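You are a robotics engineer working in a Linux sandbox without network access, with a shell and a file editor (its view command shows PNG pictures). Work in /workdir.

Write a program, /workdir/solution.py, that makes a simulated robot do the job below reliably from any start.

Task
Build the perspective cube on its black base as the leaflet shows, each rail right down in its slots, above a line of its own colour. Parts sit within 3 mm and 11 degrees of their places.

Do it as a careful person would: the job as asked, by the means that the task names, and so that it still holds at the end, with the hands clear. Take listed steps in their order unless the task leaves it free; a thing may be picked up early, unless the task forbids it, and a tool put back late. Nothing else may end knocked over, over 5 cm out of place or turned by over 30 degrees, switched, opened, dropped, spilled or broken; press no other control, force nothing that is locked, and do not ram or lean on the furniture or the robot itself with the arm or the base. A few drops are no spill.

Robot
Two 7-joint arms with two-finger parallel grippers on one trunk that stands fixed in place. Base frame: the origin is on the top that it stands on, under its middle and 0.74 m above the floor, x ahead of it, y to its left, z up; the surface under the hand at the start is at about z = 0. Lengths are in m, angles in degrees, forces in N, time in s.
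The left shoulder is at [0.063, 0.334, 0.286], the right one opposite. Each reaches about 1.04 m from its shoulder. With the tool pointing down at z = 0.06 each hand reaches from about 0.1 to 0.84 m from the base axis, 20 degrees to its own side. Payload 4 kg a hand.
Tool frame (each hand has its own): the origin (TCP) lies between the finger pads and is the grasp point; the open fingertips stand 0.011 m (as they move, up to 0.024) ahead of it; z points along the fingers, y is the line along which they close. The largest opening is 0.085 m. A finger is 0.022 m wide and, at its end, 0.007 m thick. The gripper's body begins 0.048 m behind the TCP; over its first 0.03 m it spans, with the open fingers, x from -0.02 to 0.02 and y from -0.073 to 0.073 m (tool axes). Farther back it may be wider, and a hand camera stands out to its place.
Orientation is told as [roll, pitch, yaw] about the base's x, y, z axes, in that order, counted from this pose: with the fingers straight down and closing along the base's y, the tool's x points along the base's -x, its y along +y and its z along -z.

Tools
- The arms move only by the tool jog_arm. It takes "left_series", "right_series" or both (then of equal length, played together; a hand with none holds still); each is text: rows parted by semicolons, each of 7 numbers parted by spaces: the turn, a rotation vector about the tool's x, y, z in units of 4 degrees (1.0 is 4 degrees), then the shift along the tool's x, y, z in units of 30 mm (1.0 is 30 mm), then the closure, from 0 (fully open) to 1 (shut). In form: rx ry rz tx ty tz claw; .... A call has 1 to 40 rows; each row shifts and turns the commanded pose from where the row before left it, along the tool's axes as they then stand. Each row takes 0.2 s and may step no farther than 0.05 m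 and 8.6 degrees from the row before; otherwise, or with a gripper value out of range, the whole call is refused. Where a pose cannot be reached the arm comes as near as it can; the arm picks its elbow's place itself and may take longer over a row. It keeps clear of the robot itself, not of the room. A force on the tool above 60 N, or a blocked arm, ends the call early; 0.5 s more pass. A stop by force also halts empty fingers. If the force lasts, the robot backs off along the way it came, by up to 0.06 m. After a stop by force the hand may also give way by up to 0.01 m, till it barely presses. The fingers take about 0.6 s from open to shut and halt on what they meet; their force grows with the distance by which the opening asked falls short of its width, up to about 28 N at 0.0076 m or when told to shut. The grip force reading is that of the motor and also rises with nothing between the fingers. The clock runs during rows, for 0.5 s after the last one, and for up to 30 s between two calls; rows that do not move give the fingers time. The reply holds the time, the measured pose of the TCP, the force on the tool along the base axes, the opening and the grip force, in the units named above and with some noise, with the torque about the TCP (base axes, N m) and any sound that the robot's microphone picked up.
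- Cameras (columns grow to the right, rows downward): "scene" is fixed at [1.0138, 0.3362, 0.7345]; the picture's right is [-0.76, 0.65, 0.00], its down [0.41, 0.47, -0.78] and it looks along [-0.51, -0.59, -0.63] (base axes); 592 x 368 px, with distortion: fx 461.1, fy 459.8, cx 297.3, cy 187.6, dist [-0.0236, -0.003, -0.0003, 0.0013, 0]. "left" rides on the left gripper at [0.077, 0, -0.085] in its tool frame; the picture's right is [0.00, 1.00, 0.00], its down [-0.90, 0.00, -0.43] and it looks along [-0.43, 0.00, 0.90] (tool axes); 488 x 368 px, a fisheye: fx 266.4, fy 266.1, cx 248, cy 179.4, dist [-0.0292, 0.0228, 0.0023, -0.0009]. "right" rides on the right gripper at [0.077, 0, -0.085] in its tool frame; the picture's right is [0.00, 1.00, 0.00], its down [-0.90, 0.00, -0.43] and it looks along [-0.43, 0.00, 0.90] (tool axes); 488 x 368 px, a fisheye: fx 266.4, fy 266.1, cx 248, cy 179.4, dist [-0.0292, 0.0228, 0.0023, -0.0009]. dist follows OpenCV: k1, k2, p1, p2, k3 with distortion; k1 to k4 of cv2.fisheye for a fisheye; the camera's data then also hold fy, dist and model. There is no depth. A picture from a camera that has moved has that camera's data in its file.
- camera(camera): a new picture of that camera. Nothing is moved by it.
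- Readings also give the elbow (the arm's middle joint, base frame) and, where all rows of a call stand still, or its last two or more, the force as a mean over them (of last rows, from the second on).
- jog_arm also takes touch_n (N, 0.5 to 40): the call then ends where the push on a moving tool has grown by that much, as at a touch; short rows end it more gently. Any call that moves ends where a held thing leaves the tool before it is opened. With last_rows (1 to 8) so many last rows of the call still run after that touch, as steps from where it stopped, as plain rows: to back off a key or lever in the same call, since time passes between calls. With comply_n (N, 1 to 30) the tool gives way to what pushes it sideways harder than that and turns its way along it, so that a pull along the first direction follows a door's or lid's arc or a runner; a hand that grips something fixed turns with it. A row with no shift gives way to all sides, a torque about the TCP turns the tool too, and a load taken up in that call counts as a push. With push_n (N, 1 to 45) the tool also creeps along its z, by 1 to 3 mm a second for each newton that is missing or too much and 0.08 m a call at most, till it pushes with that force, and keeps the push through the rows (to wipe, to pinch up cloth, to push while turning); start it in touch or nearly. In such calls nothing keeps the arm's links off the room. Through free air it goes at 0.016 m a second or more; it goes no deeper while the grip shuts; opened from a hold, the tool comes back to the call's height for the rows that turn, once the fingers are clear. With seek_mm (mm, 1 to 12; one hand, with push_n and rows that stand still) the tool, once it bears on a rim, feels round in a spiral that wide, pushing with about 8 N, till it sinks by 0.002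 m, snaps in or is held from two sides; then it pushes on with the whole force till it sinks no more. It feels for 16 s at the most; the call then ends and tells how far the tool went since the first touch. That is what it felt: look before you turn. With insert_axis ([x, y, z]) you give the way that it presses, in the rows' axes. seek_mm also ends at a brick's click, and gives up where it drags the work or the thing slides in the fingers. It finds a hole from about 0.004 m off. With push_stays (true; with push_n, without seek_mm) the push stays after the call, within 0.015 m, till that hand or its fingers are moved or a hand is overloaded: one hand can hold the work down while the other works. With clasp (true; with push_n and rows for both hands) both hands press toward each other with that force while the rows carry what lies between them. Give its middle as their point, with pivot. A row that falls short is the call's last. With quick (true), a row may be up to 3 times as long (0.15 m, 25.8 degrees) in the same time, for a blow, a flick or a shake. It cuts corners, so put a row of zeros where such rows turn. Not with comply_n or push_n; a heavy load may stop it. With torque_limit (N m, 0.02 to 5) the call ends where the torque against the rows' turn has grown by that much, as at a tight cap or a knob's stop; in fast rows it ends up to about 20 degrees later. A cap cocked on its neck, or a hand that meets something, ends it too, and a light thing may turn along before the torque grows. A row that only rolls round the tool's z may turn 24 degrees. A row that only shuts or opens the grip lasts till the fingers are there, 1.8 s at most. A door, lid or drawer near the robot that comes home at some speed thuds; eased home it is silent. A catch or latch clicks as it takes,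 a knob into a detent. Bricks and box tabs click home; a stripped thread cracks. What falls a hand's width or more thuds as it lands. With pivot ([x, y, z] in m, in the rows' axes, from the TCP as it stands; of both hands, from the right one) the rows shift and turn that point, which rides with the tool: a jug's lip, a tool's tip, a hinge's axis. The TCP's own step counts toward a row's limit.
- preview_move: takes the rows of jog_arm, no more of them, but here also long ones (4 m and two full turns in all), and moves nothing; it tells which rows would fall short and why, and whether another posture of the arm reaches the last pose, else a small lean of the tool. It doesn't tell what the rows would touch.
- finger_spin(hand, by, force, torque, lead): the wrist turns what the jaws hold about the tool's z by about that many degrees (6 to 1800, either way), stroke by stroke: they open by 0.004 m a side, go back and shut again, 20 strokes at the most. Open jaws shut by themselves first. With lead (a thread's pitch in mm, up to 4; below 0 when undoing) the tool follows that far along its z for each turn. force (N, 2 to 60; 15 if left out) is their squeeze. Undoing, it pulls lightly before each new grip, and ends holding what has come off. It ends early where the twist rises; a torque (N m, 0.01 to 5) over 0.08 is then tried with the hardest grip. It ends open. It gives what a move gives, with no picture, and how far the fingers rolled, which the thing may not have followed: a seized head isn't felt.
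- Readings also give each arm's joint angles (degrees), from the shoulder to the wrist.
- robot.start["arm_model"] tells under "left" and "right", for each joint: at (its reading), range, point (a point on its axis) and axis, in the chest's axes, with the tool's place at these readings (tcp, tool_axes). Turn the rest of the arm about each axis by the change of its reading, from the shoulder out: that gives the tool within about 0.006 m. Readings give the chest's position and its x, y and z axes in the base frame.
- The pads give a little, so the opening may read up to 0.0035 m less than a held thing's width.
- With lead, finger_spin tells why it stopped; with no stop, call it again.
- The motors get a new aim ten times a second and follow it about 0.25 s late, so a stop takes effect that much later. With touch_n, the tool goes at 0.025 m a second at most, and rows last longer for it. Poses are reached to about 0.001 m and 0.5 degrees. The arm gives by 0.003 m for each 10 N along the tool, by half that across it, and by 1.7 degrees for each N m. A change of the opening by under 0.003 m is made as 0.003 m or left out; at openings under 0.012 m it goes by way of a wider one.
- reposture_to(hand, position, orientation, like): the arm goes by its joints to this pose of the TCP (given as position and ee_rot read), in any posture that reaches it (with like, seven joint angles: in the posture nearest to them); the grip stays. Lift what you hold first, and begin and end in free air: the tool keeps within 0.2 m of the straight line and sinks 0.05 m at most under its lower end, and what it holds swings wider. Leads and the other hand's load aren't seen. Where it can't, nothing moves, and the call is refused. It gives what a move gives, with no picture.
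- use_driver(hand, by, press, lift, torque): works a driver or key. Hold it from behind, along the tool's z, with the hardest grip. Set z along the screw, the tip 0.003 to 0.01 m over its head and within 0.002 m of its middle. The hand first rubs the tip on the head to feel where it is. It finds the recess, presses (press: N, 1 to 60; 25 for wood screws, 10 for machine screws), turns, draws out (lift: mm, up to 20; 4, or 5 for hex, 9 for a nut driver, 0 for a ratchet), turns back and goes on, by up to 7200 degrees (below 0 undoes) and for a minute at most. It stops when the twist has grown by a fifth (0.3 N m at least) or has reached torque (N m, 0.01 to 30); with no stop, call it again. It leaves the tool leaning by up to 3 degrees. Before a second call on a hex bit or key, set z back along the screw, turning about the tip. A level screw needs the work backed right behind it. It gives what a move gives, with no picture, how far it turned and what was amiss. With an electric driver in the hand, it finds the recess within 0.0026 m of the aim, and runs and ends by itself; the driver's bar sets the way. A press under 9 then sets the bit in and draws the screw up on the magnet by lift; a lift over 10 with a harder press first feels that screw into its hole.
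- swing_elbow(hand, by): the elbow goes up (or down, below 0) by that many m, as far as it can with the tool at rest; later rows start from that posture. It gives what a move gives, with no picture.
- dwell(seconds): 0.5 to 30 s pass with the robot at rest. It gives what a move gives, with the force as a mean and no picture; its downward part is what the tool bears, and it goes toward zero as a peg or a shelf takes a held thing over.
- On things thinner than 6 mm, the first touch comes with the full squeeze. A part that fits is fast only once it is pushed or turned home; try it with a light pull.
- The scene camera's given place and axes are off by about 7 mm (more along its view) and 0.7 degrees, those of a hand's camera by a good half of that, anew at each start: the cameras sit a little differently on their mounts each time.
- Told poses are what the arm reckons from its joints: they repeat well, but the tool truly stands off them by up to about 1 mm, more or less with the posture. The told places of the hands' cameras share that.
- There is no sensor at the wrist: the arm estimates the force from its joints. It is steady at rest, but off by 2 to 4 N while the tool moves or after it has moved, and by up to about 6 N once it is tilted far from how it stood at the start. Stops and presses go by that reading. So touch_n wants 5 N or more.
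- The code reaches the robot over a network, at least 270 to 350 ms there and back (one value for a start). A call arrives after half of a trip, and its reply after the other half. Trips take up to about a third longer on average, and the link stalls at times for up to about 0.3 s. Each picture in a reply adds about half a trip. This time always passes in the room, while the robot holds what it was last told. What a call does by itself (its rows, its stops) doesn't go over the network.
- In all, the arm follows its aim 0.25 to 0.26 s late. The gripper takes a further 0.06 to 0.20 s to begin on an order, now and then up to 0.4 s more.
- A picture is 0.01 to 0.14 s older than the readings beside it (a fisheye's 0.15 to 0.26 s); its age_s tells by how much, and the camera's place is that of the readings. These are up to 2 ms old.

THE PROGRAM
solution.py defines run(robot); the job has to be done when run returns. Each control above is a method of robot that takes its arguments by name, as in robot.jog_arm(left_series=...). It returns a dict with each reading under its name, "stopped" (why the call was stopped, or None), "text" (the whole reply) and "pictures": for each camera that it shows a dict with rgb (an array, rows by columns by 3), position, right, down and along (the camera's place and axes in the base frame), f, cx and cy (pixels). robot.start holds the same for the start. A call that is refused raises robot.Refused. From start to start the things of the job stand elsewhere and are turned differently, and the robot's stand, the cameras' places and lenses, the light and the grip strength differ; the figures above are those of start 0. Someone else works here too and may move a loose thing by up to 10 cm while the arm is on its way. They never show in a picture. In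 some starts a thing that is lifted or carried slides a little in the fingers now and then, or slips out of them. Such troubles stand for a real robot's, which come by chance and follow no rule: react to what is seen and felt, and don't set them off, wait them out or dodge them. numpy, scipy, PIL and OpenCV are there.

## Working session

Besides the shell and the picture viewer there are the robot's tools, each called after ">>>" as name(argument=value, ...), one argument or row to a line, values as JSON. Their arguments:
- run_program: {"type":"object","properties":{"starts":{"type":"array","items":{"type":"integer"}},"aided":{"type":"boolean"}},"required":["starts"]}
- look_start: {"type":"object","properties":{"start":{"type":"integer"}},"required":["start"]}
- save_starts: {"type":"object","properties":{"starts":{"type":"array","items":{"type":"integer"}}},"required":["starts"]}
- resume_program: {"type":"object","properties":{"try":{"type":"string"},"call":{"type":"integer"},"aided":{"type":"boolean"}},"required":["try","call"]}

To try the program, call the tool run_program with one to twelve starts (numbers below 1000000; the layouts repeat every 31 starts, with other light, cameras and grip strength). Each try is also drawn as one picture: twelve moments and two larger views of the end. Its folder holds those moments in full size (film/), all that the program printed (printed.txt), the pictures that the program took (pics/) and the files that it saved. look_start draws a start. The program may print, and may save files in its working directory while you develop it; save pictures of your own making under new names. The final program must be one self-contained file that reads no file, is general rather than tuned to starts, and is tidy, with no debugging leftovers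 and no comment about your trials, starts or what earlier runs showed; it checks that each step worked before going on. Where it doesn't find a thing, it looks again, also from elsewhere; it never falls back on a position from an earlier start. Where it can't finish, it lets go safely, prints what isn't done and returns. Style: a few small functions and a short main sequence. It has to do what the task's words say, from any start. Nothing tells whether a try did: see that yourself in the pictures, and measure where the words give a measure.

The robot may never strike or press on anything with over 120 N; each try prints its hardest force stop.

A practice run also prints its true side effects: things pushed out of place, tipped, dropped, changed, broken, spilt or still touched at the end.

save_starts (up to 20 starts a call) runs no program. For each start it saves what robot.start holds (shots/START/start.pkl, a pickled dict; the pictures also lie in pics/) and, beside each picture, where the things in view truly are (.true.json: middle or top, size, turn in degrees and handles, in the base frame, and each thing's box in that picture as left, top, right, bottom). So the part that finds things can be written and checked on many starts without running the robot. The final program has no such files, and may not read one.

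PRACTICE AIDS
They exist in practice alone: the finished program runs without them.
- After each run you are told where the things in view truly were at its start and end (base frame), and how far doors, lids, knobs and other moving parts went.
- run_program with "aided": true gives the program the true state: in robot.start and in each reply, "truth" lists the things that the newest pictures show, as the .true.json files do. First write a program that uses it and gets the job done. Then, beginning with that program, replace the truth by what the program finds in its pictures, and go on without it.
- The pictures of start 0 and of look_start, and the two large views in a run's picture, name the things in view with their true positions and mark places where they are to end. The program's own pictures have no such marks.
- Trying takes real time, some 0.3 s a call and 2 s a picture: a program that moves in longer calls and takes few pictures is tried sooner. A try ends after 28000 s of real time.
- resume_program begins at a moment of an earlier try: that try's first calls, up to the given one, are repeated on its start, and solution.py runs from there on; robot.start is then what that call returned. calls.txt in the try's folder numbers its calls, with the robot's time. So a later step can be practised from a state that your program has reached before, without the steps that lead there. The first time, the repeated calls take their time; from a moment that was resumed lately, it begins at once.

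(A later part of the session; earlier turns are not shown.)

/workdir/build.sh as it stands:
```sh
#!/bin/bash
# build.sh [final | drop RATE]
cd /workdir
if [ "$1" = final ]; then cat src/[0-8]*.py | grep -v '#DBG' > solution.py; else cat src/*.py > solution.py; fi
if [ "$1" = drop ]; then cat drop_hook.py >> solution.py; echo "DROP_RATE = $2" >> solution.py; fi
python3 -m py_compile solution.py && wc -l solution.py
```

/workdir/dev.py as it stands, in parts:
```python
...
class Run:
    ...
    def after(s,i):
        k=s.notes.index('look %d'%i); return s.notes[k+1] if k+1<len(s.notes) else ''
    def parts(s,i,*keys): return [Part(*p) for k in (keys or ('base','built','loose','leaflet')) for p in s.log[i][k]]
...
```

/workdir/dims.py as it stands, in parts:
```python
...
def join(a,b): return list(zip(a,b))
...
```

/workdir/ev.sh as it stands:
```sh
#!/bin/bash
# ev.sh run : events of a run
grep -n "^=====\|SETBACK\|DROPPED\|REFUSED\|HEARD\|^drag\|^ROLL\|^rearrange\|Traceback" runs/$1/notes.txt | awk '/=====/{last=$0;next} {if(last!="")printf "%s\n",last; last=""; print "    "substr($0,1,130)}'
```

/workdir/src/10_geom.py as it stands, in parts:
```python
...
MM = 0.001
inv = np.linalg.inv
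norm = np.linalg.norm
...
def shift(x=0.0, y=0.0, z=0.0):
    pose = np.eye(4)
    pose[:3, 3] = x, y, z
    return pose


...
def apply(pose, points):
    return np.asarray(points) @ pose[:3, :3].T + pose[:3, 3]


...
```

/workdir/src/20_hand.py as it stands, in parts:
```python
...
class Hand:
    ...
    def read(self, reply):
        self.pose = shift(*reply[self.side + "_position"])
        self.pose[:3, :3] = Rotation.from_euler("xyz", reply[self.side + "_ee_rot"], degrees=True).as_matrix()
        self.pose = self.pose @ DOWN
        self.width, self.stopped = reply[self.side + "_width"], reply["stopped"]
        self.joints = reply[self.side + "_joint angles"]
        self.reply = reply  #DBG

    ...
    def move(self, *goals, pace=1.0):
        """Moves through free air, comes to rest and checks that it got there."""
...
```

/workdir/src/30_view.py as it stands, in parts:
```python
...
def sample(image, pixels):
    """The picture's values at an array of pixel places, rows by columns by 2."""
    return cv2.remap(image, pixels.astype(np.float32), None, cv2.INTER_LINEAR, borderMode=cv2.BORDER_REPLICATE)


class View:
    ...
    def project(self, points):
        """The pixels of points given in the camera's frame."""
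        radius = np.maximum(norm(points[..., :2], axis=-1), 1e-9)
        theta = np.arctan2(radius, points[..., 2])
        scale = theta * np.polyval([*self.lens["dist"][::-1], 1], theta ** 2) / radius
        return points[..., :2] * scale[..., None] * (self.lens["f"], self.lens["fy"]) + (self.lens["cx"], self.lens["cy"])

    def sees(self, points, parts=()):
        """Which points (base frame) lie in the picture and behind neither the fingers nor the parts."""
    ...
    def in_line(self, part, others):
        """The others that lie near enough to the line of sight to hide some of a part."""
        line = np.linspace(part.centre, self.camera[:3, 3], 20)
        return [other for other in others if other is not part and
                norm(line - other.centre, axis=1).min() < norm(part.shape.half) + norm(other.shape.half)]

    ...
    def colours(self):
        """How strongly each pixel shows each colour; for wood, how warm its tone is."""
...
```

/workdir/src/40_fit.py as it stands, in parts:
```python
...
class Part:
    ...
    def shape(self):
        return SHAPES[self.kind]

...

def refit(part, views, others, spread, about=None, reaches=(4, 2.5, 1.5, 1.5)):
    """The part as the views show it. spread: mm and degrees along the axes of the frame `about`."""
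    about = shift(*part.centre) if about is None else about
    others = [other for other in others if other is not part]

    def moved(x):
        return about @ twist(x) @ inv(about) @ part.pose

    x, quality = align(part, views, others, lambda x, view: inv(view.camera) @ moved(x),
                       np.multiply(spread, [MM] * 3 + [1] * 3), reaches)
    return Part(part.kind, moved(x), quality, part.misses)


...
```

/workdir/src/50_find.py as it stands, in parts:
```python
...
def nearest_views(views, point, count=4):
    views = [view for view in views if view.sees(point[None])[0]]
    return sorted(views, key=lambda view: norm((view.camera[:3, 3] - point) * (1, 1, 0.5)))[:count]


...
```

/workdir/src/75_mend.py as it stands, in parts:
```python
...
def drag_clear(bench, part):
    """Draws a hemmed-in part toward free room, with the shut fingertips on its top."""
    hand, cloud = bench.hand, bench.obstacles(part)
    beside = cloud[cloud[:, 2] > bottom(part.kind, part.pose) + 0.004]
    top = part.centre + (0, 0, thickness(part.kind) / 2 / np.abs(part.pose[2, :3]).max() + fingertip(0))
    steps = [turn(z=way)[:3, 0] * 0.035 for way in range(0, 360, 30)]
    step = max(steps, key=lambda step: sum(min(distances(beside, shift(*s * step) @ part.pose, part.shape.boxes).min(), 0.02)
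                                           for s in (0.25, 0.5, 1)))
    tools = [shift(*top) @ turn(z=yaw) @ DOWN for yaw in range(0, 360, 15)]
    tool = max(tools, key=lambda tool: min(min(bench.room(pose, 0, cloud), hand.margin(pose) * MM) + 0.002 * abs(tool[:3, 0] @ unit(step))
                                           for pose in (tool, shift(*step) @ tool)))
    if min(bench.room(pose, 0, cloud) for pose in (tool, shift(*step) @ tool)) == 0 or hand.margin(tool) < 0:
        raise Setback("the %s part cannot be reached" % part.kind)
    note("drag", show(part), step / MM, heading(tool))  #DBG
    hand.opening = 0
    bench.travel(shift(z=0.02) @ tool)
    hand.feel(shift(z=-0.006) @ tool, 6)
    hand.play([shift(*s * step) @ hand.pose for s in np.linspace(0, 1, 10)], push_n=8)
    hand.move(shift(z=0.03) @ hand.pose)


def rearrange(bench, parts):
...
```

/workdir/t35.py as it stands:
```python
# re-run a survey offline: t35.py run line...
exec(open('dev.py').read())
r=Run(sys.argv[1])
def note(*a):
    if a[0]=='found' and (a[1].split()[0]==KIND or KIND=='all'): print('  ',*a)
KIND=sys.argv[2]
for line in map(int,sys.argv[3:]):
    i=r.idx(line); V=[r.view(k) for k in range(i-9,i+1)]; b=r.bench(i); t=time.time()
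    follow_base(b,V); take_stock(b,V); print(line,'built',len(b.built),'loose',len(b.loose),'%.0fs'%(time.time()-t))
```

```bash
cd /workdir && sed -n '/^ROLL$/,$p' runs/017_start4/notes.txt | grep -v "^look\|^again\|^found [br]" | awk '/^jog/ && ($2==8||$2==9) && !/push/ {next} {print}' | cut -c1-190 | sed 's/stopped in.*/STOP/' | head -70
```

```text
ROLL
jog 36 {} off [-0.1   0.3  -0.34] [0.1 0.2 0.4] w 17.9 F [-0.6, 1.7, -0.3] J [  47   17   32   77   -8   88 -107] None
ROLL
hold q0.56 (0.56) slid [ 0.47 -0.1   0.12] [-0.02 -1.12  0.13] TRUTH err [-0.3 -0.1 -1.7] yaw -0.5 tilt 0
jog 16 {} off [-2.07 -0.99  0.27] [-0.02 -0.17 -0.05] w 39.5 F [0.2, -3.3, 2.2] J [  6  35   0 115 -94  87 150] None
jog 3 {} off [ 0.32 -0.18 -0.16] [-0.02 -0.17 -0.03] w 39.5 F [2.1, -3.3, 2.0] J [  6  35   0 116 -94  87 150] None
jog 22 {'touch_n': 8} off [ 0.38 -0.07 -0.05] [-0.12 -0.17 -0.03] w 39.5 F [-1.0, -2.7, 3.7] J [  13   36   -3  113 -101   80  150] None
jog 3 {} off [-0.09  0.3   0.31] [-0.1   0.    0.01] w 17.9 F [-3.0, -1.7, 3.2] J [  13   36   -3  113 -101   80  150] None
jog 3 {} off [0.27 0.39 0.18] [ 0.04  0.11 -0.06] w 44.8 F [-0.2, 0.6, 0.4] J [  47   17   32   77   -8   88 -107] None
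jog 17 {} off [ 0.37 -0.32 -0.04] [-0.13  0.18  0.15] w 17.9 F [-0.7, -4.0, 2.7] J [   9   36   -9  113 -101   77   61] None
jog 3 {} off [ 0.49 -1.1  -0.1 ] [ 0.2 -0.  -0.2] w 17.9 F [1.9, 0.9, 0.3] J [  47   17   32   77   -8   88 -106] None
jog 3 {} off [ 0.    0.7  -0.31] [ 0.    0.4  -0.01] w 39.5 F [1.5, -3.8, 3.4] J [   9   36   -9  114 -101   77   62] None
jog 18 {} off [-0.65 -0.2   0.35] [-0.12 -0.07  0.03] w 39.5 F [0.2, -4.8, 1.0] J [  1  35  -4 116 -92  85 150] None
jog 16 {} off [-0.69 -0.92  0.9 ] [-0.2  0.4  0.1] w 39.5 F [0.0, -3.6, -1.5] J [ -3   7  15  82  -2  91 123] None
ROLLED
jog 35 {} off [ 0.23 -2.32  0.25] [0.18 0.08 0.21] w 17.9 F [-0.3, 0.2, 2.2] J [ 28  36  -1 105  -1  39  60] None
jog 3 {} off [ 0.01 -0.11  0.15] [0.18 0.08 0.21] w 17.9 F [-1.1, 0.8, 0.7] J [ 28  36  -1 104  -1  39  60] None
hold q0.64 (0.64) slid [0.23 0.03 1.73] [ 0.02 -0.76 -0.26] TRUTH err [-0.4  0.8 -1.2] yaw 0.0 tilt 90
bearer base [ 339.9 -316.3   27. ] yaw 0.0 tilt 0.0 q0.31 moved [-0.    0.69 -0.04] 
jog 6 {} off [-0.02  0.22 -0.45] [-0.08 -0.17 -0.54] w 17.9 F [0.7, 0.1, 0.9] J [ 31  39   0 103  -2  37  59] None
jog 5 {'touch_n': 12} off [-0.57 -0.56  0.33] [-0.1  -0.17 -0.04] w 17.9 F [0.1, -0.3, 1.6] J [ 31  40   0 104  -2  35  59] None
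jog 5 {'touch_n': 12} off [ 0.76  1.1  -5.03] [-0.02  0.03  0.56] w 17.9 F [-0.1, -0.8, 8.3] J [ 31  41   0 104  -3  34  59] None
short -1.0
jog 3 {} off [-0.   0.   0.1] [0. 0. 0.] w 28.0 F [0.4, -0.1, 0.7] J [ 31  41   0 104  -3  34  59] None
jog 6 {} off [-0.76 -0.47  3.98] [-0.1  0.   0. ] w 28.0 F [-0.4, 0.1, -0.6] J [ 31  35   0 101  -2  43  58] None
jog 3 {} off [ 0.2  -0.21 -0.19] [0. 0. 0.] w 28.0 F [0.9, 0.2, -2.0] J [ 31  34   0 101  -2  44  58] None
placed green [453.8 -81.1  16. ] yaw 87.2 tilt 89.9 q0.76 moved [ 0.21 -0.01 -0.88] TRUTH err [-0.2  0.9 -2. ] yaw 0.2 tilt 90
jog 29 {} off [0.16 0.81 0.5 ] [-0.1 -0.2 -0.3] w 0.0 F [0.4, 0.6, 0.9] J [ 62  46  43 107 -45  45 -83] None
jog 10 {'touch_n': 15} off [-0.04 -0.25 -0.3 ] [-0.2  0.1  0.1] w 0.0 F [-1.0, 0.1, 0.6] J [ 60  49  45 102 -44  49 -84] None
jog 5 {} off [ 0.1 -0.1 -0.5] [ 0. -0.  0.] w 0.0 F [-0.2, 0.7, -0.7] J [ 62  44  48 101 -39  54 -87] None
jog 16 {} off [-0.58  1.29  0.7 ] [-0.  0. -0.] w 0.0 F [0.0, -0.1, -0.6] J [  92    1   63   96   -1   83 -119] None
jog swing J [  36    2    4   95    0   83 -122] off 0.3 None
jog swing J [ -6   3  12  94   0  84 -60] off 0.3 None
jog swing J [-61   3   4  94   0  83   1] off 0.6 None
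jog 3 {} off [ 0.14 -0.23 -0.3 ] [0.  0.  0.3] w 85.1 F [-1.2, 0.3, 1.1] J [-60   7   5  97  -1  76   1] None
base again base [ 339.8 -316.9   27.1] yaw -0.1 tilt 0.0 q0.87 base [ 339.8 -316.9   27.1] yaw -0.1 tilt 0.0 q0.87
found green [330.  -81.7  17.6] yaw 89.0 tilt 0.0 q0.80 TRUTH err [ 0.   0.3 -0.4] yaw -0.0 tilt 0
found green [385.1 -81.7  17.6] yaw 92.0 tilt 0.0 q0.82 TRUTH err [ 0.1  0.3 -0.4] yaw -0.0 tilt 0
found green [499.2 -81.8  17.2] yaw 89.3 tilt 0.0 q0.53 TRUTH err [ 0.2  0.2 -0.8] yaw 0.3 tilt 0
found green [482.8 -91.7  20.4] yaw 89.5 tilt 90.0 q0.50 TRUTH err [ 1.8 -9.7  2.4] yaw 0.5 tilt 90
REARRANGE
drag green [482.8 -91.7  20.4] yaw 89.5 tilt 90.0 q0.50 [-35.   0.   0.] 180.0
jog 12 {} off [-0.35 -1.25  0.6 ] [-0.3   0.1  -0.02] w 0.0 F [1.0, 0.4, -0.6] J [-57   3 -14  94   1  83  -1] None
jog swing J [-15   3  -7  94   1  83 -15] off 0.2 None
jog swing J [ 19   2 -10  94   0  83 -29] off 0.3 None
jog 16 {} off [-0.5   0.59  0.94] [-0.2  0.2  0.1] w 0.0 F [-0.2, 0.1, 0.2] J [ 27  40  -3  97   3  44 -32] None
jog 10 {'push_n': 8} off [ 2.2  -0.69  0.09] [ 0.1  0.5 -0. ] w 0.0 F [4.1, 0.4, 6.4] J [ 29  39  -3 104   3  37 -34] None
jog 5 {} off [-2.63  1.19  3.98] [-0.1 -0.2  0. ] w 0.0 F [0.3, 0.7, -1.8] J [ 29  36  -3 103   3  41 -34] None
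jog 3 {} off [-0.1 -0.1 -0.2] [-0.1 -0.3  0. ] w 0.0 F [-1.2, 0.5, -0.6] J [ 29  36  -3 102   3  42 -34] None
jog 16 {} off [-0.21  0.14  0.5 ] [-0.1  0.1  0. ] w 0.0 F [1.5, 0.9, -1.9] J [ 27   2  -4  95   0  83 -31] None
jog swing J [-11   3   2  94   0  84 -14] off 0.9 None
jog swing J [-57   3  -1  94   0  83   0] off 0.4 None
jog 7 {} off [ 0.63  0.2  -0.4 ] [ 0.1 -0.1  0. ] w 0.0 F [0.4, 0.2, 1.6] J [-63   6  -7  93   1  80   0] None
jog 3 {} off [-0.37  0.25  0.  ] [0.1 0.  0. ] w 85.1 F [-0.7, 0.5, -0.5] J [-63   6  -7  94   1  80   0] None
jog 10 {} off [ 0.67 -0.22 -0.41] [ 0.13 -0.   -0.2 ] w 85.1 F [-0.2, 0.1, -0.1] J [ 18  28 -50  73  24  80 -17] None
base again base [ 339.9 -317.    27.1] yaw -0.1 tilt 0.0 q0.88 base [ 339.8 -317.    27. ] yaw -0.1 tilt 0.0 q0.88
found green [330.  -81.8  17.7] yaw 88.9 tilt 0.0 q0.72 TRUTH err [-0.   0.2 -0.3] yaw -0.1 tilt 0
found green [384.8 -82.   16.9] yaw 91.9 tilt 0.0 q0.76 TRUTH err [-0.2  0.  -1.1] yaw -0.1 tilt 0
found green [500.  -81.7  16.8] yaw 89.0 tilt 0.0 q0.70 TRUTH err [ 0.   0.3 -1.2] yaw 0.0 tilt 0
found green [484.  -88.6  16.3] yaw 89.3 tilt 90.0 q0.49 TRUTH err [-16.   -6.6  -1.7] yaw 0.3 tilt 0
REARRANGE
Traceback (most recent call last):
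  File "solution.py", line 1231, in run
    real_run(Spy(robot))
    ~~~~~~~~^^^^^^^^^^^^
  File "solution.py", line 1266, in real_run
    rearrange(bench, parts)
    ~~~~~~~~~^^^^^^^^^^^^^^
  File "solution.py", line 1116, in rearrange
    drag_clear(bench, part)
```

```bash
cd /workdir && python3 - <<'E'
def sub(p,a,b):
    s=open(p).read(); assert s.count(a)==1,(p,a,s.count(a)); open(p,'w').write(s.replace(a,b))
sub('src/40_fit.py','''def refit(part''','''def colour_share(part, views, others):
    """How much of a rail's or a post's middle line shows its colour; 1 for other things."""
    shown, seen = 1.0, 1
    for view in views if part.kind in ("red", "green", "blue") else ():
        line = apply(part.pose, np.outer(np.linspace(-0.059, 0.059, 12), part.shape.half == part.shape.half.max()))
        values = sample(view.colours[part.kind], view.project(apply(inv(view.camera), line))[None])[0]
        visible = view.sees(line, view.in_line(part, others))
        shown, seen = shown + values[visible].sum(), seen + visible.sum()
    return shown / seen


def refit(part''')
sub('src/40_fit.py','''    return Part(part.kind, moved(x), quality, part.misses)
''','''    seen = Part(part.kind, moved(x), quality, part.misses)
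    seen.quality *= min(1, 0.05 + colour_share(seen, views, others))
    return seen
''')
sub('src/75_mend.py','''    hand.move(shift(z=0.03) @ hand.pose)

''','''    part.pose = shift(*step) @ part.pose
    hand.move(shift(z=0.03) @ hand.pose)

''')
E
cat > t38.py <<'E'
exec(open('dev.py').read())
for name in sys.argv[1:]:
    r=Run(name); S={}
    for i,e in enumerate(r.log):
        a=r.after(i); key=a.split(' ')[0]
        if key=='base' and 'again' in a and i+1<len(r.log):
            V=[r.view(k) for k in range(i-9,i+1)]; P=r.parts(i+1)
            for p in P:
                if p.kind in('red','green','blue'): S.setdefault('survey '+p.kind,[]).append(colour_share(p,nearest_views(V,p.centre),P))
        if key=='hold' and e['held'][0]!='block':
            p=Part(e['held'][0],e['tool']@e['held'][1]); S.setdefault('hold '+p.kind,[]).append(colour_share(p,[r.view(i)],[]))
        if key in('pick','placed') and a.split()[1]!='block':
            P=r.parts(i); c=np.array(a.split('[')[1].split(']')[0].split(),float)*MM; p=min(P,key=lambda p:norm(p.centre-c)); S.setdefault(key+' '+p.kind,[]).append(colour_share(p,[r.view(i)],P))
    print(name,' | '.join('%s %s'%(k,np.round(np.percentile(v,[0,10,50]),2)) for k,v in sorted(S.items())))
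E
OMP_NUM_THREADS=1 python3 t38.py 016_start12 016_start26 016_start7 017_start4;  OMP_NUM_THREADS=1 python3 t35.py 017_start4 green $(grep -n "^REARRANGE" runs/017_start4/notes.txt | cut -d: -f1)
```

```text
016_start12 hold blue [0.84 0.87 0.94] | hold green [1. 1. 1.] | hold red [0.86 0.88 0.96] | pick blue [0.41 0.52 0.71] | pick green [1. 1. 1.] | pick red [1. 1. 1.] | placed blue [0.5  0.56 0.81] | placed green [1. 1. 1.] | placed red [1. 1. 1.] | survey blue [0.65 0.7  0.85] | survey green [0.92 0.95 0.98] | survey red [0.92 0.96 0.99]
016_start26 hold blue [0.92 0.92 0.92] | hold green [1. 1. 1.] | hold red [0.83 0.84 0.93] | pick blue [0.63 0.75 0.89] | pick green [1. 1. 1.] | pick red [1. 1. 1.] | placed blue [0.92 0.92 0.92] | placed green [1. 1. 1.] | placed red [1. 1. 1.] | survey blue [0.73 0.79 0.87] | survey green [0.89 0.95 0.98] | survey red [0.98 0.99 1.  ]
016_start7 hold blue [0.87 0.93 1.  ] | hold green [1. 1. 1.] | hold red [0.44 0.48 0.63] | pick blue [0.08 0.76 1.  ] | pick green [1. 1. 1.] | pick red [0.92 0.93 0.96] | placed blue [0.92 0.96 1.  ] | placed green [1. 1. 1.] | placed red [1. 1. 1.] | survey blue [0.08 0.9  0.94] | survey green [0.87 0.94 0.98] | survey red [0.96 0.97 1.  ]
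017_start4 hold green [0.69 0.72 0.84] | pick green [1. 1. 1.] | placed green [1. 1. 1.] | survey blue [0.83 0.84 0.89] | survey green [0.91 0.93 0.97] | survey red [0.99 0.99 1.  ]
   found green [330.  -81.7  17.6] yaw 89.0 tilt 0.0 q0.80 
   found green [385.1 -81.7  17.6] yaw 92.0 tilt 0.0 q0.82 
   found green [499.2 -81.8  17.2] yaw 89.3 tilt 0.0 q0.53 
   found green [482.8 -91.7  20.4] yaw 89.5 tilt 90.0 q0.48 
165 built 0 loose 20 20s
   found green [330.  -81.8  17.7] yaw 88.9 tilt 0.0 q0.72 
   found green [384.8 -82.   16.9] yaw 91.9 tilt 0.0 q0.76 
   found green [500.  -81.7  16.8] yaw 89.0 tilt 0.0 q0.70 
   found green [451.7 -81.6  16.8] yaw 82.6 tilt 90.0 q0.73 
240 built 0 loose 20 5s
```

```bash
cd /workdir && sed -i 's|min(1, 0.05 + colour_share(seen, views, others))|min(1, colour_share(seen, views, others) / 0.45)|' src/40_fit.py && OMP_NUM_THREADS=1 python3 t35.py 017_start4 green $(grep -n "^REARRANGE" runs/017_start4/notes.txt | cut -d: -f1 | tail -1) && ./build.sh drop 0.3
```

```text
   found green [330.  -81.8  17.7] yaw 88.9 tilt 0.0 q0.72 
   found green [384.8 -82.   16.9] yaw 91.9 tilt 0.0 q0.76 
   found green [500.  -81.7  16.8] yaw 89.0 tilt 0.0 q0.70 
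   found green [451.7 -81.6  16.8] yaw 82.6 tilt 90.0 q0.73 
240 built 0 loose 20 5s
1290 solution.py
```

>>> run_program(
  starts=[38,1,10,19],
  aided=true,
)

```text
start 38: the program ran to its end; ended at 1405 s after 564 calls; force stops 0; side effects: none; picture: runs/018_start38/film.png
truly, at the start (base frame, m): corner block middle [0.468, -0.699, 0.029], turned 92.0 degrees; corner block middle [0.407, -0.66, 0.029], turned 2.0 degrees; corner block middle [0.275, -0.682, 0.029], turned 93.0 degrees; corner block middle [0.201, -0.697, 0.029], turned 146.0 degrees; corner block middle [0.435, 0.048, 0.029], turned -2.0 degrees; corner block middle [0.34, 0.063, 0.029], turned -107.0 degrees; corner block middle [0.275, 0.048, 0.029], turned -175.0 degrees; corner block middle [0.175, 0.06, 0.029], turned 134.0 degrees; red rail middle [0.445, -0.552, 0.018], turned -89.0 degrees; red rail middle [0.39, -0.552, 0.018], turned -92.0 degrees; red rail middle [0.335, -0.552, 0.018], turned -88.0 degrees; red rail middle [0.242, -0.547, 0.018], turned 96.0 degrees; green rail middle [0.445, -0.082, 0.018], turned -89.0 degrees; green rail middle [0.39, -0.082, 0.018], turned -92.0 degrees; green rail middle [0.335, -0.082, 0.018], turned -88.0 degrees; green rail middle [0.28, -0.082, 0.018], turned -91.0 degrees
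truly, at the end (base frame, m): corner block middle [0.377, -0.402, 0.217], turned 90.0 degrees; corner block middle [0.207, -0.231, 0.217], turned -90.0 degrees; corner block middle [0.376, -0.402, 0.047], turned 90.0 degrees; corner block middle [0.205, -0.403, 0.217], turned 0.0 degrees; corner block middle [0.375, -0.232, 0.217], turned -180.0 degrees; corner block middle [0.206, -0.231, 0.047], turned -90.0 degrees; corner block middle [0.375, -0.232, 0.047], turned 180.0 degrees; corner block middle [0.205, -0.402, 0.047], turned 0.0 degrees; red rail middle [0.375, -0.317, 0.047], turned -90.0 degrees; red rail middle [0.376, -0.317, 0.217], turned -90.0 degrees; red rail middle [0.205, -0.316, 0.047], turned 89.0 degrees; red rail middle [0.206, -0.316, 0.217], turned -91.0 degrees; green rail middle [0.291, -0.402, 0.047], turned 180.0 degrees; green rail middle [0.291, -0.231, 0.047], turned 180.0 degrees; green rail middle [0.292, -0.403, 0.217], turned -180.0 degrees; green rail middle [0.291, -0.232, 0.217], turned 0.0 degrees
Setback: practice drop
Setback: practice drop
Setback: practice drop
Not done: nothing

start 1: the program ran to its end; ended at 2150 s after 900 calls; force stops 0; side effects: none; picture: runs/018_start1/film.png
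truly, at the start (base frame, m): corner block middle [0.5, -0.623, 0.029], turned -43.0 degrees; corner block middle [0.405, -0.632, 0.029], turned 5.0 degrees; corner block middle [0.256, -0.653, 0.029], turned -176.0 degrees; corner block middle [0.161, -0.63, 0.02], turned -62.0 degrees; corner block middle [0.53, 0.122, 0.029], turned -109.0 degrees; corner block middle [0.387, 0.094, 0.029], turned 176.0 degrees; corner block middle [0.318, 0.094, 0.029], turned -118.0 degrees; corner block middle [0.181, 0.036, 0.027], turned 171.0 degrees; red rail middle [0.495, -0.502, 0.018], turned -89.0 degrees; red rail middle [0.44, -0.502, 0.018], turned -92.0 degrees; red rail middle [0.385, -0.502, 0.018], turned -88.0 degrees; red rail middle [0.33, -0.502, 0.018], turned -91.0 degrees; green rail middle [0.495, -0.032, 0.018], turned -89.0 degrees; green rail middle [0.44, -0.032, 0.018], turned -92.0 degrees; green rail middle [0.385, -0.032, 0.018], turned -88.0 degrees; green rail middle [0.33, -0.032, 0.018], turned -91.0 degrees
truly, at the end (base frame, m): corner block middle [0.425, -0.351, 0.047], turned 90.0 degrees; corner block middle [0.255, -0.351, 0.047], turned 0.0 degrees; corner block middle [0.256, -0.351, 0.217], turned 0.0 degrees; corner block middle [0.425, -0.181, 0.217], turned 180.0 degrees; corner block middle [0.426, -0.351, 0.217], turned 90.0 degrees; corner block middle [0.255, -0.181, 0.047], turned -90.0 degrees; corner block middle [0.425, -0.181, 0.047], turned 180.0 degrees; corner block middle [0.405, -0.631, 0.029], turned 5.0 degrees; red rail middle [0.495, -0.502, 0.018], turned -89.0 degrees; red rail middle [0.425, -0.267, 0.047], turned -90.0 degrees; red rail middle [0.255, -0.266, 0.047], turned 90.0 degrees; red rail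 middle [0.33, -0.502, 0.018], turned -91.0 degrees; green rail middle [0.495, -0.032, 0.018], turned -89.0 degrees; green rail middle [0.34, -0.181, 0.047], turned 0.0 degrees; green rail middle [0.34, -0.351, 0.047], turned 180.0 degrees; green rail middle [0.33, -0.032, 0.018], turned -91.0 degrees
Setback: the fingers did not get hold of the block part
Setback: practice drop
Setback: practice drop
Setback: practice drop
Setback: practice drop
Setback: there is no clear way
Setback: there is no clear way
Setback: there is no clear way
Setback: there is no clear way
Setback: the block part lies otherwise than it seemed
Setback: there is no clear way
Setback: there is no clear way
Setback: there is no clear way
Setback: the block part lies otherwise than it seemed
Setback: there is no clear way
Setback: there is no clear way
Setback: there is no clear way
Setback: there is no clear way
Setback: there is no clear way
Not done: top block 4, top green rail 1, top green rail 2, top red rail 1, top red rail 2

start 10: the program ran to its end; ended at 1787 s after 749 calls; force stops 0; side effects: none; picture: runs/018_start10/film.png
truly, at the start (base frame, m): corner block middle [0.435, -0.682, 0.029], turned -90.0 degrees; corner block middle [0.37, -0.678, 0.029], turned -154.0 degrees; corner block middle [0.281, -0.709, 0.029], turned 91.0 degrees; corner block middle [0.195, -0.682, 0.029], turned 174.0 degrees; corner block middle [0.435, 0.048, 0.029], turned -2.0 degrees; corner block middle [0.355, 0.048, 0.029], turned -86.0 degrees; corner block middle [0.279, 0.072, 0.029], turned 131.0 degrees; corner block middle [0.132, -0.084, 0.028], turned -138.0 degrees; red rail middle [0.445, -0.552, 0.018], turned -89.0 degrees; red rail middle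 [0.39, -0.552, 0.018], turned -92.0 degrees; red rail middle [0.335, -0.552, 0.018], turned -88.0 degrees; red rail middle [0.28, -0.552, 0.018], turned -91.0 degrees; green rail middle [0.445, -0.082, 0.018], turned -89.0 degrees; green rail middle [0.39, -0.082, 0.018], turned -92.0 degrees; green rail middle [0.335, -0.082, 0.018], turned -88.0 degrees; green rail middle [0.28, -0.082, 0.018], turned -91.0 degrees
truly, at the end (base frame, m): corner block middle [0.375, -0.402, 0.047], turned 90.0 degrees; corner block middle [0.205, -0.402, 0.047], turned 0.0 degrees; corner block middle [0.375, -0.402, 0.217], turned 90.0 degrees; corner block middle [0.205, -0.402, 0.217], turned 0.0 degrees; corner block middle [0.206, -0.233, 0.047], turned -90.0 degrees; corner block middle [0.375, -0.232, 0.047], turned -180.0 degrees; corner block middle [0.375, -0.232, 0.217], turned -180.0 degrees; corner block middle [0.206, -0.233, 0.217], turned -90.0 degrees; red rail middle [0.205, -0.318, 0.047], turned 90.0 degrees; red rail middle [0.375, -0.318, 0.047], turned -90.0 degrees; red rail middle [0.376, -0.316, 0.217], turned 90.0 degrees; red rail middle [0.205, -0.317, 0.217], turned 90.0 degrees; green rail middle [0.291, -0.233, 0.047], turned 0.0 degrees; green rail middle [0.29, -0.403, 0.047], turned 0.0 degrees; green rail middle [0.291, -0.402, 0.217], turned 0.0 degrees; green rail middle [0.291, -0.232, 0.217], turned -179.0 degrees
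Setback: practice drop
Setback: practice drop
Setback: practice drop
Setback: practice drop
Setback: practice drop
Setback: practice drop
Setback: practice drop
Setback: practice drop
Not done: nothing

start 19: the program ran to its end; ended at 1781 s after 836 calls; force stops 0; side effects: none; picture: runs/018_start19/film.png
truly, at the start (base frame, m): corner block middle [0.596, -0.672, 0.026], turned -21.0 degrees; corner block middle [0.512, -0.666, 0.029], turned -119.0 degrees; corner block middle [0.229, -0.708, 0.026], turned -86.0 degrees; corner block middle [0.295, -0.682, 0.029], turned 174.0 degrees; corner block middle [0.479, 0.067, 0.029], turned 98.0 degrees; corner block middle [0.408, 0.049, 0.029], turned 110.0 degrees; corner block middle [0.342, 0.048, 0.029], turned -20.0 degrees; corner block middle [0.264, 0.079, 0.029], turned 92.0 degrees; red rail middle [0.545, -0.552, 0.018], turned -89.0 degrees; red rail middle [0.49, -0.552, 0.018], turned -92.0 degrees; red rail middle [0.435, -0.552, 0.018], turned -88.0 degrees; red rail middle [0.38, -0.552, 0.018], turned -91.0 degrees; green rail middle [0.545, -0.082, 0.018], turned -89.0 degrees; green rail middle [0.49, -0.082, 0.018], turned -92.0 degrees; green rail middle [0.435, -0.082, 0.018], turned -88.0 degrees; green rail middle [0.38, -0.082, 0.018], turned -91.0 degrees
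truly, at the end (base frame, m): corner block middle [0.476, -0.403, 0.217], turned 90.0 degrees; corner block middle [0.305, -0.402, 0.047], turned 0.0 degrees; corner block middle [0.365, -0.642, 0.029], turned -179.0 degrees; corner block middle [0.305, -0.403, 0.217], turned 0.0 degrees; corner block middle [0.475, -0.232, 0.047], turned -180.0 degrees; corner block middle [0.475, -0.402, 0.047], turned 91.0 degrees; corner block middle [0.35, -0.061, 0.029], turned -97.0 degrees; corner block middle [0.305, -0.232, 0.047], turned -90.0 degrees; red rail middle [0.305, -0.317, 0.047], turned -90.0 degrees; red rail middle [0.475, -0.318, 0.047], turned -90.0 degrees; red rail middle [0.435, -0.552, 0.018], turned -88.0 degrees; red rail middle [0.388, -0.55, 0.018], turned -82.0 degrees; green rail middle [0.39, -0.232, 0.047], turned 0.0 degrees; green rail middle [0.39, -0.403, 0.047], turned 180.0 degrees; green rail middle [0.435, -0.082, 0.018], turned -88.0 degrees; green rail middle [0.382, -0.083, 0.018], turned -91.0 degrees
Setback: practice drop
Setback: practice drop
Setback: practice drop
Setback: practice drop
Setback: there is no clear way
Setback: there is no clear way
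Setback: there is no clear way
Setback: there is no clear way
Setback: there is no clear way
Setback: there is no clear way
Setback: there is no clear way
Setback: there is no clear way
Setback: there is no clear way
Setback: there is no clear way
Setback: there is no clear way
Setback: there is no clear way
Setback: there is no clear way
Setback: there is no clear way
Setback: there is no clear way
Setback: there is no clear way
Not done: top block 3, top block 4, top green rail 1, top green rail 2, top red rail 1, top red rail 2
```

```bash
cd /workdir && ls && ls runs | tail -20 && ./ev.sh 018_start1 && ./ev.sh 018_start19
```

```text
__pycache__
a.txt
b.txt
build.sh
cal.pkl
cal0.pkl
cal0.py
dev.py
dims.py
drop_hook.py
ev.sh
lib0.py
mont.py
pics
rep.sh
resume.py
runs
shots
sim.py
solution.py
src
src_v1
src_v2
src_v3
start0
t1.py
t10.py
t11.py
t12.py
t13.py
t14.py
t15.py
t16.py
t17.py
t18.py
t19.py
t2.py
t20.py
t21.py
t22.py
t23.py
t24.py
t25.py
t26.py
t27.py
t28.py
t29.py
t3.py
t30.py
t31.py
t32.py
t33.py
t34.py
t35.py
t36.py
t37.py
t38.py
t4.py
t5.py
t6.py
t7.py
t8.py
t9.py
v
vis0.py
x1.py
x2.py
011_start15
011_start2
011_start4
011_start41
011_start58
011_start7
012_start15
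013_start4
014_start20
014_start7
014_start9
015_start7
016_start12
016_start26
016_start7
017_start4
018_start1
018_start10
018_start19
018_start38
104:===== bottom block 3
    116:SETBACK the fingers did not get hold of the block part
183:===== bottom block 3
    197:DROPPED bottom block 3 row 0 at [0.32 0.09 0.11]
    198:SETBACK practice drop
338:===== bottom green rail 2
    351:DROPPED bottom green rail 2 row 2 at [ 0.44 -0.04  0.12]
    352:SETBACK practice drop
544:===== post 3
    557:DROPPED post 3 row 4 at [ 0.33 -0.06  0.22]
    558:SETBACK practice drop
735:===== top block 4
    746:HEARD heard: thud
    749:DROPPED top block 4 row 6 at [0.18 0.03 0.28]
    750:SETBACK practice drop
801:===== top block 4
    803:rearrange block [111.5 -12.1  20.1] yaw -111.5 tilt 90.0 q0.72 to block [ 404.6 -631.7   29. ] yaw -26.6 tilt 90.0 q0.00
877:===== top block 4
    881:SETBACK there is no clear way
933:===== top block 4
    937:SETBACK there is no clear way
989:===== top block 4
    993:SETBACK there is no clear way
1045:===== top block 4
    1049:SETBACK there is no clear way
1100:===== top block 4
    1102:rearrange block [ 404.8 -630.4   28.9] yaw -7.5 tilt 90.0 q0.69 to block [ 404.6 -631.7   29. ] yaw 60.0 tilt 0.0 q0.00
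    1108:SETBACK the block part lies otherwise than it seemed
1160:===== top block 4
    1164:SETBACK there is no clear way
1215:===== top block 4
    1219:SETBACK there is no clear way
1270:===== top block 4
    1274:SETBACK there is no clear way
1325:===== top block 4
    1327:rearrange block [ 404.9 -630.6   29.1] yaw -88.3 tilt 90.0 q0.65 to block [ 404.6 -631.7   29. ] yaw 60.0 tilt 0.0 q0.00
    1333:SETBACK the block part lies otherwise than it seemed
1384:===== top block 4
    1388:SETBACK there is no clear way
1439:===== top block 4
    1443:SETBACK there is no clear way
1494:===== top block 4
    1498:SETBACK there is no clear way
1549:===== top block 4
    1554:SETBACK there is no clear way
1605:===== top block 4
    1610:SETBACK there is no clear way
125:===== bottom block 4
    136:HEARD heard: thud
    139:DROPPED bottom block 4 row 8 at [ 0.35 -0.1   0.23]
    140:SETBACK practice drop
255:===== bottom green rail 2
    268:DROPPED bottom green rail 2 row 0 at [ 0.55 -0.08  0.11]
    269:SETBACK practice drop
505:===== top block 1
    517:HEARD heard: thud
    520:DROPPED top block 1 row 5 at [ 0.3  -0.67  0.28]
    521:SETBACK practice drop
623:===== top block 3
    634:HEARD heard: thud
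    637:DROPPED top block 3 row 8 at [ 0.32 -0.65  0.31]
    638:SETBACK practice drop
689:===== top block 3
    693:SETBACK there is no clear way
745:===== top block 3
    749:SETBACK there is no clear way
801:===== top block 3
    805:SETBACK there is no clear way
857:===== top block 3
    861:SETBACK there is no clear way
913:===== top block 3
    917:SETBACK there is no clear way
969:===== top block 3
    973:SETBACK there is no clear way
1025:===== top block 3
    1029:SETBACK there is no clear way
1081:===== top block 3
    1085:SETBACK there is no clear way
1137:===== top block 3
    1141:SETBACK there is no clear way
1193:===== top block 3
    1197:SETBACK there is no clear way
1249:===== top block 3
    1253:SETBACK there is no clear way
1305:===== top block 3
    1309:SETBACK there is no clear way
1361:===== top block 3
    1365:SETBACK there is no clear way
1417:===== top block 3
    1421:SETBACK there is no clear way
1473:===== top block 3
    1477:SETBACK there is no clear way
1529:===== top block 3
    1533:SETBACK there is no clear way
```

```bash
cd /workdir && cat build.sh && wc -l src/*.py && cat src/10_geom.py src/15_shapes.py src/20_hand.py
```

```text
#!/bin/bash
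# build.sh [final | drop RATE]
cd /workdir
if [ "$1" = final ]; then cat src/[0-8]*.py | grep -v '#DBG' > solution.py; else cat src/*.py > solution.py; fi
if [ "$1" = drop ]; then cat drop_hook.py >> solution.py; echo "DROP_RATE = $2" >> solution.py; fi
python3 -m py_compile solution.py && wc -l solution.py
   77 src/10_geom.py
   84 src/15_shapes.py
   92 src/20_hand.py
   97 src/30_view.py
  112 src/40_fit.py
  153 src/50_find.py
   57 src/55_cube.py
  155 src/60_bench.py
   86 src/65_grips.py
  146 src/70_job.py
   95 src/75_mend.py
   35 src/80_main.py
   62 src/90_debug.py
 1251 total
"""Builds the perspective cube with the right arm, guided by that arm's hand camera.

Poses are 4 x 4 matrices in the base frame; lengths are in m and angles in degrees.
"""
from dataclasses import dataclass
from functools import cached_property
from itertools import combinations, product

import cv2
import numpy as np
from scipy import ndimage
from scipy.spatial.transform import Rotation

MM = 0.001
inv = np.linalg.inv
norm = np.linalg.norm


class Setback(Exception):
    """A step did not work; the caller may look again and retry."""


# ---------------------------------------------------------------- poses

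def unit(vectors):
    return vectors / np.maximum(norm(vectors, axis=-1, keepdims=True), 1e-12)


def shift(x=0.0, y=0.0, z=0.0):
    pose = np.eye(4)
    pose[:3, 3] = x, y, z
    return pose


def turn(x=0.0, y=0.0, z=0.0):
    """The turn by a rotation vector."""
    pose = np.eye(4)
    pose[:3, :3] = cv2.Rodrigues(np.radians([x, y, z]))[0]
    return pose


def twist(six):
    return shift(*six[:3]) @ turn(*six[3:])


def rotvec(pose):
    return Rotation.from_matrix(pose[:3, :3]).as_rotvec(degrees=True)


def apply(pose, points):
    return np.asarray(points) @ pose[:3, :3].T + pose[:3, 3]


def gap(a, b):
    """Distance and angle between two poses."""
    return norm(a[:3, 3] - b[:3, 3]), norm(rotvec(inv(a) @ b))


def heading(pose):
    """The yaw of a pose, told by its y axis."""
    return np.degrees(np.arctan2(-pose[0, 1], pose[1, 1]))


def angle(cosine):
    return np.degrees(np.arccos(np.clip(cosine, -1, 1)))


def level(pose, within=6):
    """The pose set exactly level, if one of its axes is that near to the vertical."""
    axis = pose[:3, np.abs(pose[2, :3]).argmax()]
    axis = axis * np.sign(axis[2])
    if angle(axis[2]) > within:
        return pose
    return shift(*pose[:3, 3]) @ turn(*np.degrees(np.cross(axis, (0, 0, 1)))) @ shift(*-pose[:3, 3]) @ pose


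DOWN = turn(y=180)


# ---------------------------------------------------------------- shapes (sizes in mm)

def box(x, y, z):
    """Two opposite corners of a box. Each size is a range, or a half size about the middle."""
    return MM * np.array([(-s, s) if np.isscalar(s) else sorted(s) for s in (x, y, z)]).T


def box_edges(corners):
    pairs = combinations(sorted(set(product(*corners.T))), 2)
    return [np.array(pair) for pair in pairs if np.count_nonzero(np.subtract(*pair)) == 1]


def chain(*points):
    return [MM * np.array(pair) for pair in zip(points, points[1:])]


def distances(points, pose, boxes):
    """How far each point is from the nearest of the boxes at a pose."""
    local, boxes = apply(inv(pose), points).T, np.array(boxes)[..., None]
    return norm(np.maximum(np.maximum(boxes[:, 0] - local, local - boxes[:, 1]), 0), axis=1).min(axis=0)


class Shape:
    """Boxes that fill a thing, a cloud of points in them, and points along its edges."""

    def __init__(self, boxes, edges, spacing):
        self.boxes, self.half = boxes, np.abs(boxes).max(axis=(0, 1))
        self.cloud = np.vstack([list(product(*(np.linspace(a, b, 2 + int((b - a) / (9 * MM))) for a, b in c.T)))
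                                for c in boxes])
        runs = [np.linspace(a, b, 2 + max(2, int(norm(b - a) / (spacing * MM)))) for a, b in edges]
        self.points = np.vstack([run[1:-1] for run in runs])
        self.directions = np.vstack([[unit(run[1] - run[0])] * (len(run) - 2) for run in runs])


def block_shape(h=19.9, hole=5.5, slot=4.5, back=9.8, floor=-8):
    """A cube with a hole above and below, and open slots toward its x and its y."""
    side = chain((-h, -h, h), (h, -h, h), (h, -slot, h), (back, -slot, h), (back, slot, h), (h, slot, h), (h, h, h))
    side += chain((h, -slot, h), (h, -slot, floor), (h, slot, floor), (h, slot, h))
    edges = [e for e in box_edges(box(h, h, h)) if e[0, 2] < 0] + side + [e[:, [1, 0, 2]] for e in side]
    edges += box_edges(box(hole, hole, (h, h))) + box_edges(box(hole, hole, (-h, -h)))
    return Shape([box(h, h, h)], edges, spacing=2)


def plain_shape(*boxes):
    return Shape(boxes, [e for corners in boxes for e in box_edges(corners)], spacing=2.5)


def post_shape(h=8.85, end=65, tenon=5.2, taper=76, tip=3.5, top=79):
    """A bar along z with a tapered tenon at each end."""
    edges = box_edges(box(h, h, end))
    for s in (1, -1):
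        edges += box_edges(box(tenon, tenon, (s * end, s * end))) + box_edges(box(tip, tip, (s * top, s * top)))
        for x, y in product((1, -1), repeat=2):
            edges += chain(*((x * w, y * w, s * z) for w, z in ((tenon, end), (tenon, taper), (tip, top))))
    return Shape([box(h, h, end), box(tenon, tenon, taper), box(tip, tip, top)], edges, spacing=2.5)


def base_shape(h=125, line=3.75):
    """The plate, about the middle of its top, with its pegs and its coloured lines."""
    pegs = [box((x - 5, x + 5), (y - 5, y + 5), (0, 12)) for x, y in product((-PITCH, PITCH), repeat=2)]
    lines = [e for y in (PITCH - line, PITCH + line) for s in (1, -1) for e in chain((-76, s * y, 0), (76, s * y, 0))]
    return Shape([box(h, h, (-17, 0))] + pegs, lines + [e[:, [1, 0, 2]] for e in lines], spacing=3)


def fingertip(opening):
    """How far the fingertips stand ahead of the tool's origin; they swing on links."""
    return np.sqrt(0.057 ** 2 - (opening / 2 - 0.006) ** 2) - 0.0327


def finger_boxes(opening):
    """Fingers and palm in the tool's frame."""
    y, tip = opening / 2 / MM, fingertip(opening) / MM
    finger = [(11, 8, tip - 14, tip), (11, 15, tip - 38, tip - 14), (20, 31, -48, tip - 38)]
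    return [box(x, (s * y, s * (y + thick)), (a, b)) for x, thick, a, b in finger for s in (1, -1)] + [box(20, 73, (-110, -48))]


PITCH = 85
WRIST_BOXES = [box((-60, 38), 38, (-125, -66)), box((38, 93), 16, (-112, -79)), box((38, 82), 47, (-157, -112)),
               box((38, 66), 47, (-172, -157)), box(45, 45, (-350, -112))]
RAIL = plain_shape(box(64, 9, 9), box((64, 74), 4, 7), box((-74, -64), 4, 7))
SHAPES = {"base": base_shape(), "block": block_shape(), "red": RAIL, "green": RAIL, "blue": post_shape(),
          "rack": plain_shape(box(22.5, 62.5, 8.5)), "leaflet": plain_shape(box(2, 215, 150))}


# ---------------------------------------------------------------- the arm

class Hand:
    """One arm. It moves in arcs about its shoulder, so the wrist never winds up."""

    OPEN = 0.0853

    def __init__(self, robot, side):
        self.robot, self.side, self.opening = robot, side, self.OPEN
        model = robot.start["arm_model"][side]
        joints = np.vstack([model["point"][1::2], model["tcp"]]) + robot.start["chest position"]
        self.shoulder, self.links = joints[0], norm(np.diff(joints, axis=0), axis=1)
        self.read(robot.start)

    def read(self, reply):
        self.pose = shift(*reply[self.side + "_position"])
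        self.pose[:3, :3] = Rotation.from_euler("xyz", reply[self.side + "_ee_rot"], degrees=True).as_matrix()
        self.pose = self.pose @ DOWN
        self.width, self.stopped = reply[self.side + "_width"], reply["stopped"]
        self.joints = reply[self.side + "_joint angles"]
        self.reply = reply  #DBG

    def margin(self, pose):
        """By how many degrees the joints stay inside a safe range at a pose, with the elbow up."""
        upper, fore, hand = self.links
        reach = apply(pose, (0, 0, -hand)) - self.shoulder
        span, along = norm(reach), unit(reach)
        bend = angle((span ** 2 - upper ** 2 - fore ** 2) / (2 * upper * fore))
        left, rise = unit(np.cross((0, 0, 1), along)), np.radians(angle((span ** 2 + fore ** 2 - upper ** 2) / (2 * span * fore)))
        forearm = np.cos(rise) * along - np.sin(rise) * np.cross(along, left)
        hinge, flex = unit(np.cross(forearm, pose[:3, 2])), angle(forearm @ pose[:3, 2])
        return min(bend - 24, 2 * (143 - bend), flex - 10, 110 - flex, 100 - angle(hinge @ left), angle(hinge @ pose[:3, 1]) - 25)

    def to_polar(self, pose):
        """Bearing and distance from the shoulder, height, wrist turn (0 to 360) and tilt."""
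        x, y = pose[:2, 3] - self.shoulder[:2]
        bearing, yaw = np.degrees(np.arctan2(y, x)), heading(pose)
        return np.r_[bearing, np.hypot(x, y), pose[2, 3], (yaw - bearing) % 360, rotvec(turn(z=-yaw) @ pose @ DOWN)]

    def from_polar(self, bearing, distance, height, wrist=180.0, *tilt):
        return (shift(*self.shoulder[:2], height) @ turn(z=bearing) @ shift(distance)
                @ turn(z=wrist) @ turn(*tilt) @ DOWN)

    def path(self, start, end, pace=1.0):
        """Poses from start to end, one for each row; they slow down toward the end."""
        a, b = self.to_polar(start), self.to_polar(end)
        b[3] += 360 * round((a[3] - b[3]) / 360) * (gap(start, end)[1] < 20)
        coarse = [self.from_polar(*(a + s * (b - a))) for s in np.linspace(0, 1, 9)]
        rows = 8 * max(max(d / 0.045, t / 8) for d, t in map(gap, coarse, coarse[1:])) / pace
        left = [r for r in np.r_[0, 0.12, 0.5 + np.arange(rows)] if r < rows - 0.05 or r == 0]
        return [self.from_polar(*(b + r / max(rows, 1e-6) * (a - b))) for r in left[::-1]]

    def play(self, poses, **options):
        steps, claw = [inv(a) @ b for a, b in zip([self.pose] + poses, poses)], 1 - self.opening / self.OPEN
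        rows = [" ".join("%.5f" % v for v in (*rotvec(s) / 4, *s[:3, 3] / 0.03, claw)) for s in steps]
        for first in range(0, len(rows), 40):
            self.read(self.robot.jog_arm(**{self.side + "_series": ";".join(rows[first:first + 40])}, **options))
            if self.stopped:
                break
        note("jog", len(rows), options, "off", apply(inv(poses[-1]), self.pose[:3, 3]) / MM, rotvec(inv(poses[-1]) @ self.pose), "w %.1f" % (self.width / MM), "F", self.reply[self.side + "_contact_force"], "J", np.round(self.reply[self.side + "_joint angles"]).astype(int), self.stopped)  #DBG

    def move(self, *goals, pace=1.0):
        """Moves through free air, comes to rest and checks that it got there."""
        self.play([p for a, b in zip((self.pose,) + goals, goals) for p in self.path(a, b, pace)] + [goals[-1]] * 2)
        if gap(self.pose, goals[-1])[0] > 2 * MM and not self.stopped:
            self.play(self.path(self.pose, goals[-1]) + [goals[-1]] * 2)
        distance, turned = gap(self.pose, goals[-1])
        if self.stopped or distance > 6 * MM or turned > 3:
            raise Setback("the arm did not get there (%s)" % self.stopped)

    def feel(self, goal, force):
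        """Moves slowly toward a pose until it meets that force; returns how far it fell short."""
        self.play(self.path(self.pose, goal, pace=0.08), touch_n=force)
        return gap(self.pose, goal)[0]

    def set_opening(self, opening):
        self.opening = opening
        self.play([self.pose] * 3)

    def swing(self, pose):
        """Goes by the joints to a pose high in free air, and arrives with the elbow upright."""
        bearing, _, _, wrist, *_ = self.to_polar(pose).tolist()
        orientation = Rotation.from_matrix((pose @ DOWN)[:3, :3]).as_euler("xyz", degrees=True)
        try:
            self.read(self.robot.reposture_to(hand=self.side, position=pose[:3, 3].tolist(), orientation=orientation.tolist(),
                                              like=[bearing, 10, 0, 85, 0, 85, wrist - 180]))
        except self.robot.Refused:
            note("SWING REFUSED")  #DBG
            self.read(self.robot.swing_elbow(hand=self.side, by=0.3))
        note("jog swing J", np.round(self.joints).astype(int), "off %.1f" % (gap(self.pose, pose)[0] / MM), self.stopped)  #DBG
```

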